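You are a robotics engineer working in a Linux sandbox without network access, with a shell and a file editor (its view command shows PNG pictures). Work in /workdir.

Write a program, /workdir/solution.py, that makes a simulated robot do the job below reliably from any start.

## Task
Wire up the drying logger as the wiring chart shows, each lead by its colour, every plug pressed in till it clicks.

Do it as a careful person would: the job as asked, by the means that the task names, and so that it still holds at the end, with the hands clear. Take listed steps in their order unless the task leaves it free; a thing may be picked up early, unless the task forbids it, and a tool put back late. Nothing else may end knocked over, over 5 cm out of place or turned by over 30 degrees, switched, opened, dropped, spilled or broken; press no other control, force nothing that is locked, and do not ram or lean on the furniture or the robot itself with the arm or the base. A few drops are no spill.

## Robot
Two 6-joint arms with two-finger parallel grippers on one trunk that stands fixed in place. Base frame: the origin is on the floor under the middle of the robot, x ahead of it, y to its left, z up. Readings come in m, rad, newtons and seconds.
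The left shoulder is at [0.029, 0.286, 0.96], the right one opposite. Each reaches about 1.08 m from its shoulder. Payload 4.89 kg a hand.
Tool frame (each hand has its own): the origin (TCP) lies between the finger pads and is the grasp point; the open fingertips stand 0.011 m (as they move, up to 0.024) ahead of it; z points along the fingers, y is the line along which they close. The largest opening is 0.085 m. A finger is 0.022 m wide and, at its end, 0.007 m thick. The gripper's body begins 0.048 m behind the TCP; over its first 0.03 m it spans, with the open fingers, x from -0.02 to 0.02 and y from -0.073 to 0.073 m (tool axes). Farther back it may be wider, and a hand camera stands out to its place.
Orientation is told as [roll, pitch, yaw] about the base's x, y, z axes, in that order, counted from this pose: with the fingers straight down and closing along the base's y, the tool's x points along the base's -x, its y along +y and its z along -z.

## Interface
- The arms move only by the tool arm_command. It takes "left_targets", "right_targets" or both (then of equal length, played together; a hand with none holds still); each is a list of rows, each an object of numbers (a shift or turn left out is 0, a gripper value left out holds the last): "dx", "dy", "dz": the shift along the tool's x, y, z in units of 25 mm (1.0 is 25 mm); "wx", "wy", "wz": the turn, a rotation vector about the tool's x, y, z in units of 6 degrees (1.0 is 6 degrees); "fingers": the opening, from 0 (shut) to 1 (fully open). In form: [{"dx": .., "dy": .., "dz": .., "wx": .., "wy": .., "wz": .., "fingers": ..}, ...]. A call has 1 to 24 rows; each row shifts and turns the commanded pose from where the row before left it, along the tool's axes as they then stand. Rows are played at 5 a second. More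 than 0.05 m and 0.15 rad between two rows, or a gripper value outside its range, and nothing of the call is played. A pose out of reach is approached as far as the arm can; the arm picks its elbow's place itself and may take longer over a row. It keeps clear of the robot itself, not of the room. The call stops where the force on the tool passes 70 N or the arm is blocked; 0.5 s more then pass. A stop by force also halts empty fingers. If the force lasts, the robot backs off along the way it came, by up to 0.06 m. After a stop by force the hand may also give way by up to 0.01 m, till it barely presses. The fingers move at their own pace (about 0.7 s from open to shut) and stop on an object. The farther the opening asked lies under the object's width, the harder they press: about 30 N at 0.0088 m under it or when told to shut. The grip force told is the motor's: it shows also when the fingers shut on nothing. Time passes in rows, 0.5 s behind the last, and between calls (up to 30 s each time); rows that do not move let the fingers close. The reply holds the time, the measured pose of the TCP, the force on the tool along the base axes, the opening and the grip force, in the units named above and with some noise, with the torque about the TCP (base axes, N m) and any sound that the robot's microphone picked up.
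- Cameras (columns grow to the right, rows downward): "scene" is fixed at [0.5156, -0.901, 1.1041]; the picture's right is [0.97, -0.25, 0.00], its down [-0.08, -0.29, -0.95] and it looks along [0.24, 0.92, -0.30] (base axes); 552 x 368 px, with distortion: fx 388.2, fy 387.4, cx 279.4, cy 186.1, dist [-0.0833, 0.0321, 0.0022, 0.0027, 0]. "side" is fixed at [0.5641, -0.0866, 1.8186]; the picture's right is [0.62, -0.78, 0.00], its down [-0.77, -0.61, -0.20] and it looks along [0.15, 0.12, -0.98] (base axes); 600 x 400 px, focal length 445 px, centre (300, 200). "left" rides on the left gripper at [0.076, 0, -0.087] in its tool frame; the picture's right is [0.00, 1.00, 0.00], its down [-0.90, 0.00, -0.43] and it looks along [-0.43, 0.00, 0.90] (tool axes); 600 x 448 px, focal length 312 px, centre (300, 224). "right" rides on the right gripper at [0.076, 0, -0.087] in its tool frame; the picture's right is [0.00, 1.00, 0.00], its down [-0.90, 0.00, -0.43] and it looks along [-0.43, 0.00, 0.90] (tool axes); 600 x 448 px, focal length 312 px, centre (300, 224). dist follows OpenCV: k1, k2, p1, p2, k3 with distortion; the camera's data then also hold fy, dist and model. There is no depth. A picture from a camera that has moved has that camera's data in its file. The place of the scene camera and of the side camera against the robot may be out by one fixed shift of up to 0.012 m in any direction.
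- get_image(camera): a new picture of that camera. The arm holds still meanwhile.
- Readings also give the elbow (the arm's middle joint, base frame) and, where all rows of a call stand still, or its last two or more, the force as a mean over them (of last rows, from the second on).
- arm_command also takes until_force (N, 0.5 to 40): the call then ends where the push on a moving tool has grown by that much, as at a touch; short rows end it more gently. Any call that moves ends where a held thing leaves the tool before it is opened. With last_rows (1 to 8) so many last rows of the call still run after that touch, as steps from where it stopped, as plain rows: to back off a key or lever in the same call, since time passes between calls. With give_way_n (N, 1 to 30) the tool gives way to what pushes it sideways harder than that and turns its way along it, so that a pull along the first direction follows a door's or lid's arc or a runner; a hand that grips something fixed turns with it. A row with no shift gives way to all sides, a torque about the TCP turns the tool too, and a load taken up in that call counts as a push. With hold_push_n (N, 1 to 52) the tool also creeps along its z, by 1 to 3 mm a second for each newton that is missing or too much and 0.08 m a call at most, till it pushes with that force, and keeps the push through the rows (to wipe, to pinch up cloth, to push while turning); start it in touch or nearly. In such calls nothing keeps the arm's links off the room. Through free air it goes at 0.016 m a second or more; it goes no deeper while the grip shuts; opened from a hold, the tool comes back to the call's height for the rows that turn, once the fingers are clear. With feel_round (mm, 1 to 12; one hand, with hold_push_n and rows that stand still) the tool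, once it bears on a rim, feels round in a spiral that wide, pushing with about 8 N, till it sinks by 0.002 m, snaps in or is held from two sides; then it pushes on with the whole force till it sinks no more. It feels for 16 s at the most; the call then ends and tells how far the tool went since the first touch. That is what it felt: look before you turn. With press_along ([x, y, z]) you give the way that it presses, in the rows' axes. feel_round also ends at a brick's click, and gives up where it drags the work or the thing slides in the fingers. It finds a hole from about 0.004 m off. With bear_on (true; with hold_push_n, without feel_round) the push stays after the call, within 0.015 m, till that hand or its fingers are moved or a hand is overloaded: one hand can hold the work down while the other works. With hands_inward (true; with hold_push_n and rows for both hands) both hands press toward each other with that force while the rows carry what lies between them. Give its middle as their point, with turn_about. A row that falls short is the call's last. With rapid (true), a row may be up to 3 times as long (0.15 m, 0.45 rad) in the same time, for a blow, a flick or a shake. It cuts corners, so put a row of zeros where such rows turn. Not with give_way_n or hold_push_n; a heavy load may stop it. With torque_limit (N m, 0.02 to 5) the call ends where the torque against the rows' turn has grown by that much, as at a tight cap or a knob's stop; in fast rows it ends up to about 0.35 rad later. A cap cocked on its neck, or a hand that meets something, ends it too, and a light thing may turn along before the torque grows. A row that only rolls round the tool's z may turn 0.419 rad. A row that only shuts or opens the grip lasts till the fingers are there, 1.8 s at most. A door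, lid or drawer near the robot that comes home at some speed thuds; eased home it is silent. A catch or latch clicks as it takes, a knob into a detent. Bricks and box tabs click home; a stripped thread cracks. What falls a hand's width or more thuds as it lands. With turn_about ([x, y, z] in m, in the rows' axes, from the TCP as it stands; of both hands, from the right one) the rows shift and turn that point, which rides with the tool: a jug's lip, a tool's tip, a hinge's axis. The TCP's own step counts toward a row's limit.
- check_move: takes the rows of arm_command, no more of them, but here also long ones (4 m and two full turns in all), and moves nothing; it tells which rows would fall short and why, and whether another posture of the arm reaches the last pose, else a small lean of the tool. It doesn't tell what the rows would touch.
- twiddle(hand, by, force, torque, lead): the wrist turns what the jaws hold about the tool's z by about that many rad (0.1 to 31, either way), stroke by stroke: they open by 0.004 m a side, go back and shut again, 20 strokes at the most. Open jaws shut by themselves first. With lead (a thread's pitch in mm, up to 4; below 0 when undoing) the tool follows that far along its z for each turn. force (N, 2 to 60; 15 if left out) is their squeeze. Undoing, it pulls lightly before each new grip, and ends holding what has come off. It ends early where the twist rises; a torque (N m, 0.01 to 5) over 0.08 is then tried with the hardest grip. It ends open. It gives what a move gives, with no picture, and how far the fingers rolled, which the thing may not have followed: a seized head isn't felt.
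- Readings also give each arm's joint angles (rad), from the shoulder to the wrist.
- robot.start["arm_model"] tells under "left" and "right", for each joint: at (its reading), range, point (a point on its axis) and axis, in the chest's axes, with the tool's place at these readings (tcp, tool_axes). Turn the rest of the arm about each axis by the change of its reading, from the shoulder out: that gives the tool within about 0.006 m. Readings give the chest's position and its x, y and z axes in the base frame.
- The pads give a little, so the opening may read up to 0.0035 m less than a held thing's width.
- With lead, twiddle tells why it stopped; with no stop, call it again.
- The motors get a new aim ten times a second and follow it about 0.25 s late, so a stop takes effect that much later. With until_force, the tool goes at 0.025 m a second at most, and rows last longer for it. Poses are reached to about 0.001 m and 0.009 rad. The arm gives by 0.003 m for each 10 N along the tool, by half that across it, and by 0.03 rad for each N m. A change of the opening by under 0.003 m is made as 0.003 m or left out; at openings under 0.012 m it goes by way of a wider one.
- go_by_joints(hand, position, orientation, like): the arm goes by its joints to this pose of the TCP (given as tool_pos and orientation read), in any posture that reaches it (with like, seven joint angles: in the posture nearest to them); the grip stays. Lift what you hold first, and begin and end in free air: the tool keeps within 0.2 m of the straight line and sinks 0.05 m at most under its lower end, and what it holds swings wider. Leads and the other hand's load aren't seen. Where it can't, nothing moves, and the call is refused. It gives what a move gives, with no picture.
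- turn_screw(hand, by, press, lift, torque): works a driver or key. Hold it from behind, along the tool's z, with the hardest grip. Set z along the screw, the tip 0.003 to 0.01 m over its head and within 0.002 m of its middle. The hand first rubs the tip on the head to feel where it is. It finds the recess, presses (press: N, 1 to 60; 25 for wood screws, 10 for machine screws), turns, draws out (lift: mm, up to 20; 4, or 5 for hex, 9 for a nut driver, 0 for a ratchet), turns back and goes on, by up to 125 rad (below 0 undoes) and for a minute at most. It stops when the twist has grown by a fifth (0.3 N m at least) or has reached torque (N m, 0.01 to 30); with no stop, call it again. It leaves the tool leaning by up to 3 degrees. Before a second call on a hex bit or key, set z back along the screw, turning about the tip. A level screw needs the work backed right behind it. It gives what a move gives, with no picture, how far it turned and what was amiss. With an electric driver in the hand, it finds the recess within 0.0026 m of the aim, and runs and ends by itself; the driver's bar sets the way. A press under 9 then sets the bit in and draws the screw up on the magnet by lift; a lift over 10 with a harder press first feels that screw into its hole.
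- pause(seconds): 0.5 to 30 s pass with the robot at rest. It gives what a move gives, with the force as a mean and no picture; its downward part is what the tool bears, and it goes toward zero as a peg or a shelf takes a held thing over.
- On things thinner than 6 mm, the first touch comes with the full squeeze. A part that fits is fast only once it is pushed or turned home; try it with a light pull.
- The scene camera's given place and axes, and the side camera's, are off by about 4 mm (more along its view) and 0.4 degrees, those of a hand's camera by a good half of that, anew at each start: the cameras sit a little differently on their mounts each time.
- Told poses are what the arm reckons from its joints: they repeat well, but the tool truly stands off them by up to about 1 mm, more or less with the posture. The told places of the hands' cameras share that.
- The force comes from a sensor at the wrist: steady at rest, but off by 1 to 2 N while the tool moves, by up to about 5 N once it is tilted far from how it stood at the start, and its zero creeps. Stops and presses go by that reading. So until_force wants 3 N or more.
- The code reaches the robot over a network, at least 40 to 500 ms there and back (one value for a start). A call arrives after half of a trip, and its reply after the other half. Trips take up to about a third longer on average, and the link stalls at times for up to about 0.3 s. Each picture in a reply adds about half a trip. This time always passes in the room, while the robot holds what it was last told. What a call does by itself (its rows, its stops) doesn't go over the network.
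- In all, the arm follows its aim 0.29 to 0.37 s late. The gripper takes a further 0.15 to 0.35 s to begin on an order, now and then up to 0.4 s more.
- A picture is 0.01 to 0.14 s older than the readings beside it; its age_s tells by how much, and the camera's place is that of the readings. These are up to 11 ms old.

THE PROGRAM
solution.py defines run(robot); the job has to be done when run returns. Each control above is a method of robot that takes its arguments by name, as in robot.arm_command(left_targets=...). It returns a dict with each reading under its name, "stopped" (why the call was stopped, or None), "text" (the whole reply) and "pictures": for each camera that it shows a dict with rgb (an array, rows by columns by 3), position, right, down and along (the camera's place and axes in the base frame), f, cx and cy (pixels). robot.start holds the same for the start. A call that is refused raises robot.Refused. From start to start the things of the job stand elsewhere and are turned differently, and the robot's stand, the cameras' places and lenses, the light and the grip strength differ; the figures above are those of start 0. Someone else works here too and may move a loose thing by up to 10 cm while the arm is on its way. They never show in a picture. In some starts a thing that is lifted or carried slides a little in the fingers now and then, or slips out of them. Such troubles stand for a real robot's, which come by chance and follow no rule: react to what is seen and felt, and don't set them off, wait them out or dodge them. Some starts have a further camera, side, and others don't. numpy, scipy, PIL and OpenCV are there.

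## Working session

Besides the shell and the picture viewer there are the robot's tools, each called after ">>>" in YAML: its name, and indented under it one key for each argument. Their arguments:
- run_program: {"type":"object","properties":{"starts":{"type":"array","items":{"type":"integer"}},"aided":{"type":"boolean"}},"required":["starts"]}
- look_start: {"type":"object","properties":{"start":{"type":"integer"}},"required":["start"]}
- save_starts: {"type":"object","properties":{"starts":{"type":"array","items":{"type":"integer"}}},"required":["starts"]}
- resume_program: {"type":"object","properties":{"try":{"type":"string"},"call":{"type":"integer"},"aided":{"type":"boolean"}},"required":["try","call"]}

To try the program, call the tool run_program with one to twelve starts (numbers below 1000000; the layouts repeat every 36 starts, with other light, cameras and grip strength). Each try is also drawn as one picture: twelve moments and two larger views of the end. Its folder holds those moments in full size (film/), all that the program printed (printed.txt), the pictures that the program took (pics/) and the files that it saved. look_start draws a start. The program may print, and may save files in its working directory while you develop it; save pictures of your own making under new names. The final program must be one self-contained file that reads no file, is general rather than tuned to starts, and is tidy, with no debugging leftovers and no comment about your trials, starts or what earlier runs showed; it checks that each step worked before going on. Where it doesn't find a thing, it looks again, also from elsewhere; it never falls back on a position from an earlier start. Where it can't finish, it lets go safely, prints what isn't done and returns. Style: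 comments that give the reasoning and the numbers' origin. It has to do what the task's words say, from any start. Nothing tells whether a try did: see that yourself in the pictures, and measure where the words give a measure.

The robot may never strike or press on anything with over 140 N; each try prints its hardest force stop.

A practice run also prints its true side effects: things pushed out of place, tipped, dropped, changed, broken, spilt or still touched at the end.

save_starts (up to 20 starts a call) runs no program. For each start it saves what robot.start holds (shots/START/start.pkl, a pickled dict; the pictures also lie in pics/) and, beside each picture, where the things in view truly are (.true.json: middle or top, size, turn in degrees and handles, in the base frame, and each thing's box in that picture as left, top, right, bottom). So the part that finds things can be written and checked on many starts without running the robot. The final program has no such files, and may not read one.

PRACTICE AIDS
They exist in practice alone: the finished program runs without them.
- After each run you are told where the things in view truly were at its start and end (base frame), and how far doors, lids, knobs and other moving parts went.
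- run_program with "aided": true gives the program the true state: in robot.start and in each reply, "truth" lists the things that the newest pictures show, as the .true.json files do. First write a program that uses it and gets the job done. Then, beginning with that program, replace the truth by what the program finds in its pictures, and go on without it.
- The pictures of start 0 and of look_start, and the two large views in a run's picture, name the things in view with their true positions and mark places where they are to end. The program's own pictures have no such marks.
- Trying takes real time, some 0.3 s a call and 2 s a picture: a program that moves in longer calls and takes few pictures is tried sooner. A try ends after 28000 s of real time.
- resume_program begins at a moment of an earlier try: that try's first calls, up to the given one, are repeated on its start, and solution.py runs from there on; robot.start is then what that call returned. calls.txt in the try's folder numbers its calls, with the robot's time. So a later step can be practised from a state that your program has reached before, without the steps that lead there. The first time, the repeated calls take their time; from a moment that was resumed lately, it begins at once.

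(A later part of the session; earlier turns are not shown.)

>>> run_program:
  starts: [1008,1131,1277,1390,1516,1662,1783,1905,2027,2144,2266,2392]
  aided: false

```text
start 1008: the program ran to its end; ended at 601 s after 319 calls; force stops 0; side effects: none; picture: runs/048_start1008/film.png
truly, at the start (base frame, m): green lead middle [0.701, 0.071, 0.744]; green plug middle [0.818, 0.092, 0.746], turned -93.0 degrees; green plug middle [0.814, 0.035, 0.747], turned -95.0 degrees; blue lead middle [0.671, 0.323, 0.743]; blue plug middle [0.787, 0.341, 0.746], turned -95.0 degrees; blue plug middle [0.782, 0.285, 0.746], turned -95.0 degrees; white lead middle [0.705, 0.01, 0.743]; white plug middle [0.818, -0.024, 0.746], turned -120.0 degrees; white plug middle [0.79, -0.072, 0.746], turned -120.0 degrees; yellow lead middle [0.649, -0.446, 0.743]; yellow plug middle [0.738, -0.368, 0.746], turned -62.0 degrees; yellow plug middle [0.763, -0.418, 0.746], turned -62.0 degrees; red lead middle [0.64, -0.242, 0.743]; red plug middle [0.739, -0.179, 0.746], turned -71.0 degrees; red plug middle [0.757, -0.232, 0.746], turned -71.0 degrees
truly, at the end (base frame, m): green lead middle [0.86, 0.171, 0.796]; green plug middle [0.885, 0.28, 0.797], turned 84.0 degrees; green plug middle [0.885, 0.065, 0.801], turned 105.0 degrees; blue lead middle [0.858, 0.058, 0.799]; blue plug middle [0.885, 0.165, 0.797], turned 87.0 degrees; blue plug middle [0.885, -0.049, 0.801], turned 104.0 degrees; white lead middle [0.859, -0.104, 0.793]; white plug middle [0.885, -0.011, 0.801], turned 89.0 degrees; white plug middle [0.885, -0.21, 0.797], turned 103.0 degrees; yellow lead middle [0.859, -0.192, 0.799]; yellow plug middle [0.885, -0.087, 0.801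], turned 79.0 degrees; yellow plug middle [0.885, -0.305, 0.797], turned 103.0 degrees; red lead middle [0.868, -0.261, 0.811]; red plug middle [0.885, -0.125, 0.801], turned 84.0 degrees; red plug middle [0.885, -0.4, 0.797], turned 99.0 degrees
All ten plugs clicked home.

start 1131: the program ran to its end; ended at 756 s after 334 calls; force stops 0; side effects: none; picture: runs/048_start1131/film.png
truly, at the start (base frame, m): green lead middle [0.687, 0.129, 0.743]; green plug middle [0.803, 0.108, 0.746], turned -114.0 degrees; green plug middle [0.78, 0.057, 0.746], turned -114.0 degrees; blue lead middle [0.672, 0.288, 0.743]; blue plug middle [0.784, 0.25, 0.746], turned -123.0 degrees; blue plug middle [0.754, 0.203, 0.746], turned -123.0 degrees; white lead middle [0.7, -0.037, 0.743]; white plug middle [0.812, -0.002, 0.746], turned -87.0 degrees; white plug middle [0.816, -0.058, 0.746], turned -87.0 degrees; yellow lead middle [0.653, -0.465, 0.743]; yellow plug middle [0.749, -0.396, 0.746], turned -68.0 degrees; yellow plug middle [0.77, -0.448, 0.746], turned -68.0 degrees; red lead middle [0.645, -0.315, 0.743]; red plug middle [0.74, -0.245, 0.746], turned -67.0 degrees; red plug middle [0.762, -0.296, 0.746], turned -67.0 degrees
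truly, at the end (base frame, m): green lead middle [0.866, 0.117, 0.798]; green plug middle [0.885, 0.23, 0.797], turned 81.0 degrees; green plug middle [0.885, 0.015, 0.801], turned 105.0 degrees; blue lead middle [0.859, 0.008, 0.797]; blue plug middle [0.885, 0.115, 0.797], turned 83.0 degrees; blue plug middle [0.885, -0.099, 0.801], turned 105.0 degrees; white lead middle [0.86, -0.156, 0.793]; white plug middle [0.885, -0.061, 0.801], turned 83.0 degrees; white plug middle [0.885, -0.26, 0.797], turned 100.0 degrees; yellow lead middle [0.861, -0.248, 0.799]; yellow plug middle [0.885, -0.137, 0.801], turned 79.0 degrees; yellow plug middle [0.885, -0.355, 0.797], turned 102.0 degrees; red lead middle [0.868, -0.312, 0.808]; red plug middle [0.885, -0.175, 0.801], turned 80.0 degrees; red plug middle [0.885, -0.45, 0.797], turned 99.0 degrees
All ten plugs clicked home.

start 1277: the program ran to its end; ended at 838 s after 428 calls; force stops 0; side effects: none; picture: runs/048_start1277/film.png
truly, at the start (base frame, m): green lead middle [0.689, 0.09, 0.743]; green plug middle [0.795, 0.142, 0.746], turned -78.0 degrees; green plug middle [0.806, 0.088, 0.746], turned -80.0 degrees; blue lead middle [0.669, 0.369, 0.743]; blue plug middle [0.786, 0.385, 0.746], turned -96.0 degrees; blue plug middle [0.78, 0.329, 0.746], turned -96.0 degrees; white lead middle [0.656, -0.017, 0.745]; white plug middle [0.758, 0.029, 0.746], turned -83.0 degrees; white plug middle [0.779, -0.023, 0.746], turned -77.0 degrees; yellow lead middle [0.659, -0.265, 0.743]; yellow plug middle [0.777, -0.256, 0.746], turned -99.0 degrees; yellow plug middle [0.768, -0.311, 0.746], turned -99.0 degrees; red lead middle [0.639, -0.11, 0.743]; red plug middle [0.755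, -0.091, 0.746], turned -92.0 degrees; red plug middle [0.752, -0.146, 0.746], turned -95.0 degrees
truly, at the end (base frame, m): green lead middle [0.864, 0.223, 0.796]; green plug middle [0.885, 0.33, 0.797], turned 84.0 degrees; green plug middle [0.885, 0.115, 0.801], turned 104.0 degrees; blue lead middle [0.864, 0.098, 0.794]; blue plug middle [0.885, 0.215, 0.797], turned 83.0 degrees; blue plug middle [0.885, 0.001, 0.801], turned 105.0 degrees; white lead middle [0.859, -0.057, 0.797]; white plug middle [0.885, 0.039, 0.801], turned 80.0 degrees; white plug middle [0.885, -0.16, 0.797], turned 100.0 degrees; yellow lead middle [0.861, -0.133, 0.793]; yellow plug middle [0.885, -0.037, 0.801], turned 82.0 degrees; yellow plug middle [0.885, -0.255, 0.797], turned 103.0 degrees; red lead middle [0.865, -0.212, 0.811]; red plug middle [0.885, -0.075, 0.801], turned 81.0 degrees; red plug middle [0.885, -0.35, 0.797], turned 101.0 degrees
All ten plugs clicked home.

start 1390: the program ran to its end; ended at 781 s after 374 calls; force stops 0; side effects: none; picture: runs/048_start1390/film.png
truly, at the start (base frame, m): green lead middle [0.675, 0.221, 0.744]; green plug middle [0.793, 0.223, 0.746], turned -102.0 degrees; green plug middle [0.781, 0.168, 0.746], turned -104.0 degrees; blue lead middle [0.712, 0.31, 0.743]; blue plug middle [0.823, 0.352, 0.746], turned -83.0 degrees; blue plug middle [0.828, 0.297, 0.746], turned -85.0 degrees; white lead middle [0.708, 0.007, 0.743]; white plug middle [0.811, 0.063, 0.746], turned -75.0 degrees; white plug middle [0.826, 0.009, 0.746], turned -75.0 degrees; yellow lead middle [0.681, -0.404, 0.743]; yellow plug middle [0.765, -0.321, 0.746], turned -59.0 degrees; yellow plug middle [0.794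, -0.369, 0.746], turned -59.0 degrees; red lead middle [0.606, -0.153, 0.742]; red plug middle [0.71, -0.097, 0.746], turned -75.0 degrees; red plug middle [0.724, -0.151, 0.746], turned -75.0 degrees
truly, at the end (base frame, m): green lead middle [0.862, 0.222, 0.796]; green plug middle [0.885, 0.33, 0.797], turned 83.0 degrees; green plug middle [0.885, 0.115, 0.801], turned 104.0 degrees; blue lead middle [0.86, 0.11, 0.799]; blue plug middle [0.885, 0.215, 0.797], turned 85.0 degrees; blue plug middle [0.885, 0.001, 0.801], turned 104.0 degrees; white lead middle [0.858, -0.057, 0.793]; white plug middle [0.885, 0.039, 0.801], turned 84.0 degrees; white plug middle [0.885, -0.16, 0.797], turned 105.0 degrees; yellow lead middle [0.858, -0.146, 0.799]; yellow plug middle [0.885, -0.037, 0.801], turned 81.0 degrees; yellow plug middle [0.885, -0.255, 0.797], turned 104.0 degrees; red lead middle [0.866, -0.212, 0.809]; red plug middle [0.885, -0.075, 0.801], turned 80.0 degrees; red plug middle [0.885, -0.35, 0.797], turned 105.0 degrees
All ten plugs clicked home.

start 1516: the program ran to its end; ended at 682 s after 336 calls; force stops 0; side effects: none; picture: runs/048_start1516/film.png
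truly, at the start (base frame, m): green lead middle [0.64, 0.182, 0.743]; green plug middle [0.757, 0.169, 0.746], turned -110.0 degrees; green plug middle [0.738, 0.116, 0.746], turned -110.0 degrees; blue lead middle [0.681, 0.327, 0.743]; blue plug middle [0.79, 0.371, 0.746], turned -82.0 degrees; blue plug middle [0.798, 0.316, 0.746], turned -82.0 degrees; white lead middle [0.683, -0.013, 0.743]; white plug middle [0.798, -0.037, 0.746], turned -115.0 degrees; white plug middle [0.774, -0.088, 0.746], turned -115.0 degrees; yellow lead middle [0.695, -0.364, 0.743]; yellow plug middle [0.808, -0.329, 0.746], turned -87.0 degrees; yellow plug middle [0.811, -0.385, 0.746], turned -87.0 degrees; red lead middle [0.7, -0.194, 0.743]; red plug middle [0.818, -0.192, 0.746], turned -103.0 degrees; red plug middle [0.806, -0.247, 0.746], turned -103.0 degrees
truly, at the end (base frame, m): green lead middle [0.865, 0.22, 0.796]; green plug middle [0.885, 0.33, 0.797], turned 85.0 degrees; green plug middle [0.885, 0.115, 0.801], turned 104.0 degrees; blue lead middle [0.862, 0.101, 0.794]; blue plug middle [0.885, 0.215, 0.797], turned 82.0 degrees; blue plug middle [0.885, 0.001, 0.801], turned 105.0 degrees; white lead middle [0.856, -0.06, 0.796]; white plug middle [0.885, 0.039, 0.801], turned 80.0 degrees; white plug middle [0.885, -0.16, 0.797], turned 104.0 degrees; yellow lead middle [0.861, -0.145, 0.797]; yellow plug middle [0.885, -0.037, 0.801], turned 81.0 degrees; yellow plug middle [0.885, -0.255, 0.797], turned 101.0 degrees; red lead middle [0.868, -0.212, 0.807]; red plug middle [0.885, -0.075, 0.801], turned 82.0 degrees; red plug middle [0.885, -0.35, 0.797], turned 103.0 degrees
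All ten plugs clicked home.

start 1662: the program ran to its end; ended at 684 s after 344 calls; force stops 0; side effects: none; picture: runs/048_start1662/film.png
truly, at the start (base frame, m): green lead middle [0.693, 0.16, 0.743]; green plug middle [0.793, 0.221, 0.746], turned -72.0 degrees; green plug middle [0.81, 0.168, 0.746], turned -72.0 degrees; blue lead middle [0.704, 0.395, 0.743]; blue plug middle [0.822, 0.394, 0.746], turned -104.0 degrees; blue plug middle [0.808, 0.34, 0.746], turned -104.0 degrees; white lead middle [0.693, -0.045, 0.746]; white plug middle [0.788, 0.03, 0.746], turned -64.0 degrees; white plug middle [0.812, -0.019, 0.746], turned -64.0 degrees; yellow lead middle [0.667, -0.373, 0.743]; yellow plug middle [0.747, -0.286, 0.746], turned -56.0 degrees; yellow plug middle [0.778, -0.332, 0.746], turned -56.0 degrees; red lead middle [0.617, -0.088, 0.742]; red plug middle [0.734, -0.071, 0.746], turned -95.0 degrees; red plug middle [0.728, -0.126, 0.746], turned -95.0 degrees
truly, at the end (base frame, m): green lead middle [0.864, 0.224, 0.796]; green plug middle [0.885, 0.33, 0.797], turned 82.0 degrees; green plug middle [0.885, 0.115, 0.801], turned 103.0 degrees; blue lead middle [0.861, 0.108, 0.797]; blue plug middle [0.885, 0.215, 0.797], turned 83.0 degrees; blue plug middle [0.885, 0.001, 0.801], turned 102.0 degrees; white lead middle [0.859, -0.058, 0.797]; white plug middle [0.885, 0.039, 0.801], turned 81.0 degrees; white plug middle [0.885, -0.16, 0.797], turned 100.0 degrees; yellow lead middle [0.857, -0.146, 0.8]; yellow plug middle [0.885, -0.037, 0.801], turned 82.0 degrees; yellow plug middle [0.885, -0.255, 0.797], turned 102.0 degrees; red lead middle [0.864, -0.212, 0.813]; red plug middle [0.885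, -0.075, 0.801], turned 79.0 degrees; red plug middle [0.885, -0.35, 0.797], turned 102.0 degrees
All ten plugs clicked home.

start 1783: the program ran to its end; ended at 643 s after 347 calls; force stops 0; side effects: none; picture: runs/048_start1783/film.png
truly, at the start (base frame, m): green lead middle [0.697, 0.145, 0.744]; green plug middle [0.813, 0.162, 0.746], turned -94.0 degrees; green plug middle [0.809, 0.107, 0.747], turned -94.0 degrees; blue lead middle [0.629, 0.345, 0.742]; blue plug middle [0.747, 0.339, 0.746], turned -107.0 degrees; blue plug middle [0.73, 0.286, 0.746], turned -107.0 degrees; white lead middle [0.711, 0.098, 0.743]; white plug middle [0.821, 0.051, 0.746], turned -127.0 degrees; white plug middle [0.783, 0.008, 0.746], turned -124.0 degrees; yellow lead middle [0.683, -0.267, 0.744]; yellow plug middle [0.796, -0.304, 0.746], turned -120.0 degrees; yellow plug middle [0.767, -0.35, 0.746], turned -121.0 degrees; red lead middle [0.646, -0.158, 0.743]; red plug middle [0.735, -0.079, 0.746], turned -61.0 degrees; red plug middle [0.759, -0.13, 0.746], turned -61.0 degrees
truly, at the end (base frame, m): green lead middle [0.863, 0.219, 0.797]; green plug middle [0.885, 0.33, 0.797], turned 84.0 degrees; green plug middle [0.885, 0.115, 0.801], turned 103.0 degrees; blue lead middle [0.859, 0.108, 0.798]; blue plug middle [0.885, 0.215, 0.797], turned 82.0 degrees; blue plug middle [0.885, 0.001, 0.801], turned 105.0 degrees; white lead middle [0.859, -0.052, 0.793]; white plug middle [0.885, 0.039, 0.801], turned 84.0 degrees; white plug middle [0.885, -0.16, 0.797], turned 105.0 degrees; yellow lead middle [0.859, -0.133, 0.795]; yellow plug middle [0.885, -0.037, 0.801], turned 82.0 degrees; yellow plug middle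 [0.885, -0.255, 0.797], turned 106.0 degrees; red lead middle [0.865, -0.212, 0.81]; red plug middle [0.885, -0.075, 0.801], turned 79.0 degrees; red plug middle [0.885, -0.35, 0.797], turned 101.0 degrees
All ten plugs clicked home.

start 1905: the program ran to its end; ended at 660 s after 344 calls; force stops 0; side effects: none; picture: runs/048_start1905/film.png
truly, at the start (base frame, m): green lead middle [0.699, 0.146, 0.744]; green plug middle [0.822, 0.177, 0.746], turned -87.0 degrees; green plug middle [0.806, 0.117, 0.746], turned -89.0 degrees; blue lead middle [0.685, 0.36, 0.743]; blue plug middle [0.803, 0.366, 0.746], turned -101.0 degrees; blue plug middle [0.792, 0.312, 0.746], turned -101.0 degrees; white lead middle [0.674, 0.04, 0.743]; white plug middle [0.79, 0.032, 0.746], turned -107.0 degrees; white plug middle [0.775, -0.022, 0.746], turned -108.0 degrees; yellow lead middle [0.647, -0.351, 0.744]; yellow plug middle [0.753, -0.299, 0.747], turned -76.0 degrees; yellow plug middle [0.765, -0.354, 0.746], turned -79.0 degrees; red lead middle [0.669, -0.256, 0.743]; red plug middle [0.742, -0.163, 0.746], turned -51.0 degrees; red plug middle [0.776, -0.207, 0.746], turned -53.0 degrees
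truly, at the end (base frame, m): green lead middle [0.861, 0.222, 0.796]; green plug middle [0.885, 0.33, 0.797], turned 84.0 degrees; green plug middle [0.885, 0.115, 0.801], turned 106.0 degrees; blue lead middle [0.857, 0.108, 0.799]; blue plug middle [0.885, 0.215, 0.797], turned 85.0 degrees; blue plug middle [0.885, 0.001, 0.801], turned 104.0 degrees; white lead middle [0.86, -0.053, 0.792]; white plug middle [0.885, 0.039, 0.801], turned 81.0 degrees; white plug middle [0.885, -0.16, 0.797], turned 106.0 degrees; yellow lead middle [0.86, -0.136, 0.793]; yellow plug middle [0.885, -0.037, 0.801], turned 77.0 degrees; yellow plug middle [0.885, -0.255, 0.797], turned 104.0 degrees; red lead middle [0.866, -0.212, 0.81]; red plug middle [0.885, -0.075, 0.801], turned 80.0 degrees; red plug middle [0.885, -0.35, 0.797], turned 101.0 degrees
All ten plugs clicked home.

start 2027: the program ran to its end; ended at 648 s after 320 calls; force stops 0; side effects: none; picture: runs/048_start2027/film.png
truly, at the start (base frame, m): green lead middle [0.665, 0.076, 0.743]; green plug middle [0.768, 0.133, 0.746], turned -75.0 degrees; green plug middle [0.782, 0.079, 0.746], turned -75.0 degrees; blue lead middle [0.703, 0.364, 0.743]; blue plug middle [0.819, 0.345, 0.746], turned -113.0 degrees; blue plug middle [0.798, 0.294, 0.746], turned -113.0 degrees; white lead middle [0.679, -0.07, 0.743]; white plug middle [0.786, -0.019, 0.746], turned -77.0 degrees; white plug middle [0.796, -0.074, 0.746], turned -79.0 degrees; yellow lead middle [0.701, -0.315, 0.743]; yellow plug middle [0.819, -0.314, 0.746], turned -103.0 degrees; yellow plug middle [0.806, -0.368, 0.746], turned -103.0 degrees; red lead middle [0.714, -0.186, 0.743]; red plug middle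 [0.827, -0.148, 0.746], turned -81.0 degrees; red plug middle [0.829, -0.203, 0.746], turned -87.0 degrees
truly, at the end (base frame, m): green lead middle [0.86, 0.221, 0.797]; green plug middle [0.885, 0.33, 0.797], turned 81.0 degrees; green plug middle [0.885, 0.115, 0.801], turned 104.0 degrees; blue lead middle [0.861, 0.1, 0.794]; blue plug middle [0.885, 0.215, 0.797], turned 83.0 degrees; blue plug middle [0.885, 0.001, 0.801], turned 102.0 degrees; white lead middle [0.857, -0.061, 0.797]; white plug middle [0.885, 0.039, 0.801], turned 84.0 degrees; white plug middle [0.885, -0.16, 0.797], turned 99.0 degrees; yellow lead middle [0.86, -0.146, 0.797]; yellow plug middle [0.885, -0.037, 0.801], turned 79.0 degrees; yellow plug middle [0.885, -0.255, 0.797], turned 103.0 degrees; red lead middle [0.869, -0.213, 0.808]; red plug middle [0.885, -0.075, 0.801], turned 79.0 degrees; red plug middle [0.885, -0.35, 0.797], turned 102.0 degrees
All ten plugs clicked home.

start 2144: the program ran to its end; ended at 726 s after 319 calls; force stops 0; side effects: none; picture: runs/048_start2144/film.png
truly, at the start (base frame, m): green lead middle [0.644, 0.184, 0.743]; green plug middle [0.759, 0.159, 0.746], turned -116.0 degrees; green plug middle [0.735, 0.109, 0.746], turned -116.0 degrees; blue lead middle [0.643, 0.351, 0.743]; blue plug middle [0.759, 0.33, 0.746], turned -114.0 degrees; blue plug middle [0.736, 0.279, 0.746], turned -114.0 degrees; white lead middle [0.662, -0.063, 0.743]; white plug middle [0.746, 0.019, 0.746], turned -59.0 degrees; white plug middle [0.775, -0.029, 0.746], turned -58.0 degrees; yellow lead middle [0.675, -0.307, 0.743]; yellow plug middle [0.787, -0.269, 0.746], turned -85.0 degrees; yellow plug middle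 [0.792, -0.324, 0.746], turned -85.0 degrees; red lead middle [0.685, -0.189, 0.743]; red plug middle [0.801, -0.155, 0.746], turned -81.0 degrees; red plug middle [0.798, -0.204, 0.746], turned -88.0 degrees
truly, at the end (base frame, m): green lead middle [0.866, 0.224, 0.797]; green plug middle [0.885, 0.33, 0.797], turned 83.0 degrees; green plug middle [0.885, 0.115, 0.801], turned 104.0 degrees; blue lead middle [0.866, 0.11, 0.797]; blue plug middle [0.885, 0.215, 0.797], turned 83.0 degrees; blue plug middle [0.885, 0.001, 0.801], turned 105.0 degrees; white lead middle [0.857, -0.055, 0.792]; white plug middle [0.885, 0.039, 0.801], turned 83.0 degrees; white plug middle [0.885, -0.16, 0.797], turned 100.0 degrees; yellow lead middle [0.861, -0.146, 0.797]; yellow plug middle [0.885, -0.037, 0.801], turned 81.0 degrees; yellow plug middle [0.885, -0.255, 0.797], turned 101.0 degrees; red lead middle [0.87, -0.21, 0.81]; red plug middle [0.885, -0.075, 0.801], turned 82.0 degrees; red plug middle [0.885, -0.35, 0.797], turned 98.0 degrees
All ten plugs clicked home.

start 2266: the program ran to its end; ended at 596 s after 306 calls; force stops 0; side effects: none; picture: runs/048_start2266/film.png
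truly, at the start (base frame, m): green lead middle [0.642, 0.134, 0.743]; green plug middle [0.74, 0.199, 0.746], turned -70.0 degrees; green plug middle [0.759, 0.147, 0.746], turned -70.0 degrees; blue lead middle [0.604, 0.273, 0.741]; blue plug middle [0.719, 0.296, 0.746], turned -92.0 degrees; blue plug middle [0.717, 0.241, 0.746], turned -92.0 degrees; white lead middle [0.68, -0.059, 0.743]; white plug middle [0.773, 0.013, 0.746], turned -66.0 degrees; white plug middle [0.796, -0.038, 0.746], turned -66.0 degrees; yellow lead middle [0.699, -0.285, 0.743]; yellow plug middle [0.8, -0.224, 0.746], turned -73.0 degrees; yellow plug middle [0.816, -0.277, 0.746], turned -73.0 degrees; red lead middle [0.659, -0.114, 0.744]; red plug middle [0.773, -0.094, 0.747], turned -95.0 degrees; red plug middle [0.775, -0.151, 0.746], turned -92.0 degrees
truly, at the end (base frame, m): green lead middle [0.86, 0.221, 0.796]; green plug middle [0.885, 0.33, 0.797], turned 81.0 degrees; green plug middle [0.885, 0.115, 0.801], turned 105.0 degrees; blue lead middle [0.856, 0.108, 0.799]; blue plug middle [0.885, 0.215, 0.797], turned 82.0 degrees; blue plug middle [0.885, 0.001, 0.801], turned 105.0 degrees; white lead middle [0.858, -0.053, 0.793]; white plug middle [0.885, 0.039, 0.801], turned 82.0 degrees; white plug middle [0.885, -0.16, 0.797], turned 101.0 degrees; yellow lead middle [0.862, -0.134, 0.793]; yellow plug middle [0.885, -0.037, 0.801], turned 81.0 degrees; yellow plug middle [0.885, -0.255, 0.797], turned 100.0 degrees; red lead middle [0.868, -0.212, 0.808]; red plug middle [0.885, -0.075, 0.801], turned 82.0 degrees; red plug middle [0.885, -0.35, 0.797], turned 100.0 degrees
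All ten plugs clicked home.

start 2392: the program ran to its end; ended at 802 s after 384 calls; force stops 0; side effects: none; picture: runs/048_start2392/film.png
truly, at the start (base frame, m): green lead middle [0.652, 0.135, 0.745]; green plug middle [0.771, 0.166, 0.746], turned -85.0 degrees; green plug middle [0.763, 0.103, 0.747], turned -98.0 degrees; blue lead middle [0.627, 0.231, 0.743]; blue plug middle [0.713, 0.311, 0.746], turned -60.0 degrees; blue plug middle [0.74, 0.262, 0.746], turned -61.0 degrees; white lead middle [0.683, 0.061, 0.743]; white plug middle [0.799, 0.041, 0.746], turned -113.0 degrees; white plug middle [0.777, -0.01, 0.746], turned -113.0 degrees; yellow lead middle [0.702, -0.282, 0.743]; yellow plug middle [0.817, -0.255, 0.746], turned -91.0 degrees; yellow plug middle [0.816, -0.311, 0.746], turned -91.0 degrees; red lead middle [0.634, -0.119, 0.743]; red plug middle [0.752, -0.113, 0.746], turned -101.0 degrees; red plug middle [0.742, -0.168, 0.746], turned -101.0 degrees
truly, at the end (base frame, m): green lead middle [0.861, 0.218, 0.797]; green plug middle [0.885, 0.33, 0.797], turned 72.0 degrees; green plug middle [0.885, 0.115, 0.801], turned 103.0 degrees; blue lead middle [0.86, 0.108, 0.797]; blue plug middle [0.885, 0.215, 0.797], turned 85.0 degrees; blue plug middle [0.885, 0.001, 0.801], turned 104.0 degrees; white lead middle [0.856, -0.052, 0.793]; white plug middle [0.885, 0.039, 0.801], turned 82.0 degrees; white plug middle [0.885, -0.16, 0.797], turned 102.0 degrees; yellow lead middle [0.861, -0.136, 0.792]; yellow plug middle [0.885, -0.037, 0.801], turned 84.0 degrees; yellow plug middle [0.885, -0.255, 0.797], turned 101.0 degrees; red lead middle [0.867, -0.213, 0.808]; red plug middle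 [0.885, -0.075, 0.801], turned 80.0 degrees; red plug middle [0.885, -0.35, 0.797], turned 104.0 degrees
All ten plugs clicked home.
```

View /workdir/runs/048_start1131/film.png

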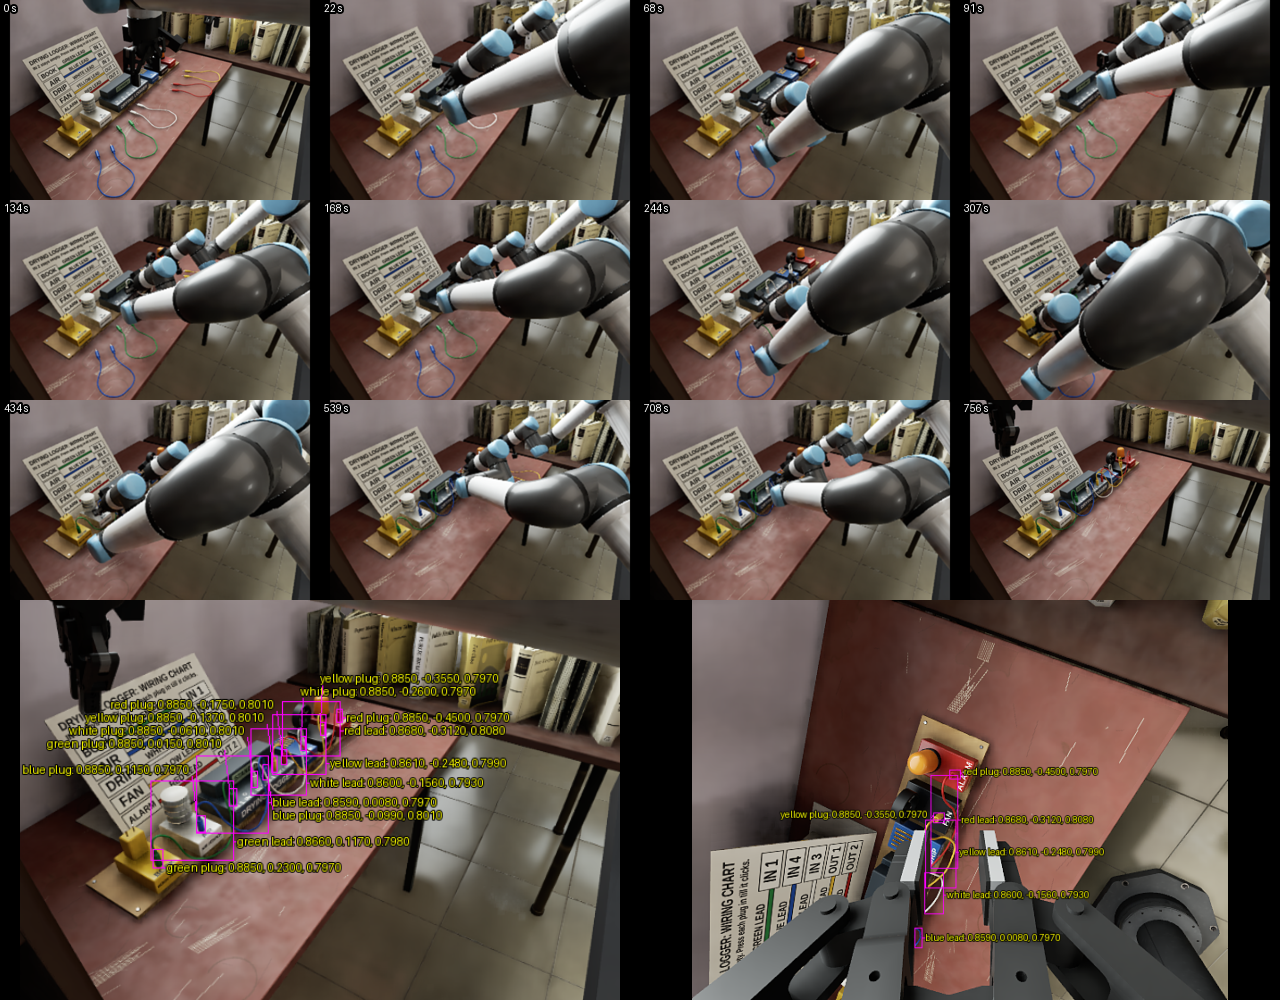

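```bash
cd /workdir && cmp solution.py runs/048_start2392/solution.py && echo same && grep -n "^import\|^from\|print(" solution.py && cat runs/048_*/printed.txt | sort | uniq -c
```

```text
same
10:import itertools
11:from functools import partial
13:import cv2
14:import numpy as np
15:from scipy import ndimage
16:from scipy.optimize import least_squares
17:from scipy.spatial.transform import Rotation
1311:                print(f'Trying again: {trouble}.')
1326:        print(f'Stopped: {trouble}.')
1329:    print('Not done: ' + '; '.join(missing) + '.' if missing else 'All ten plugs clicked home.')
     12 All ten plugs clicked home.
```

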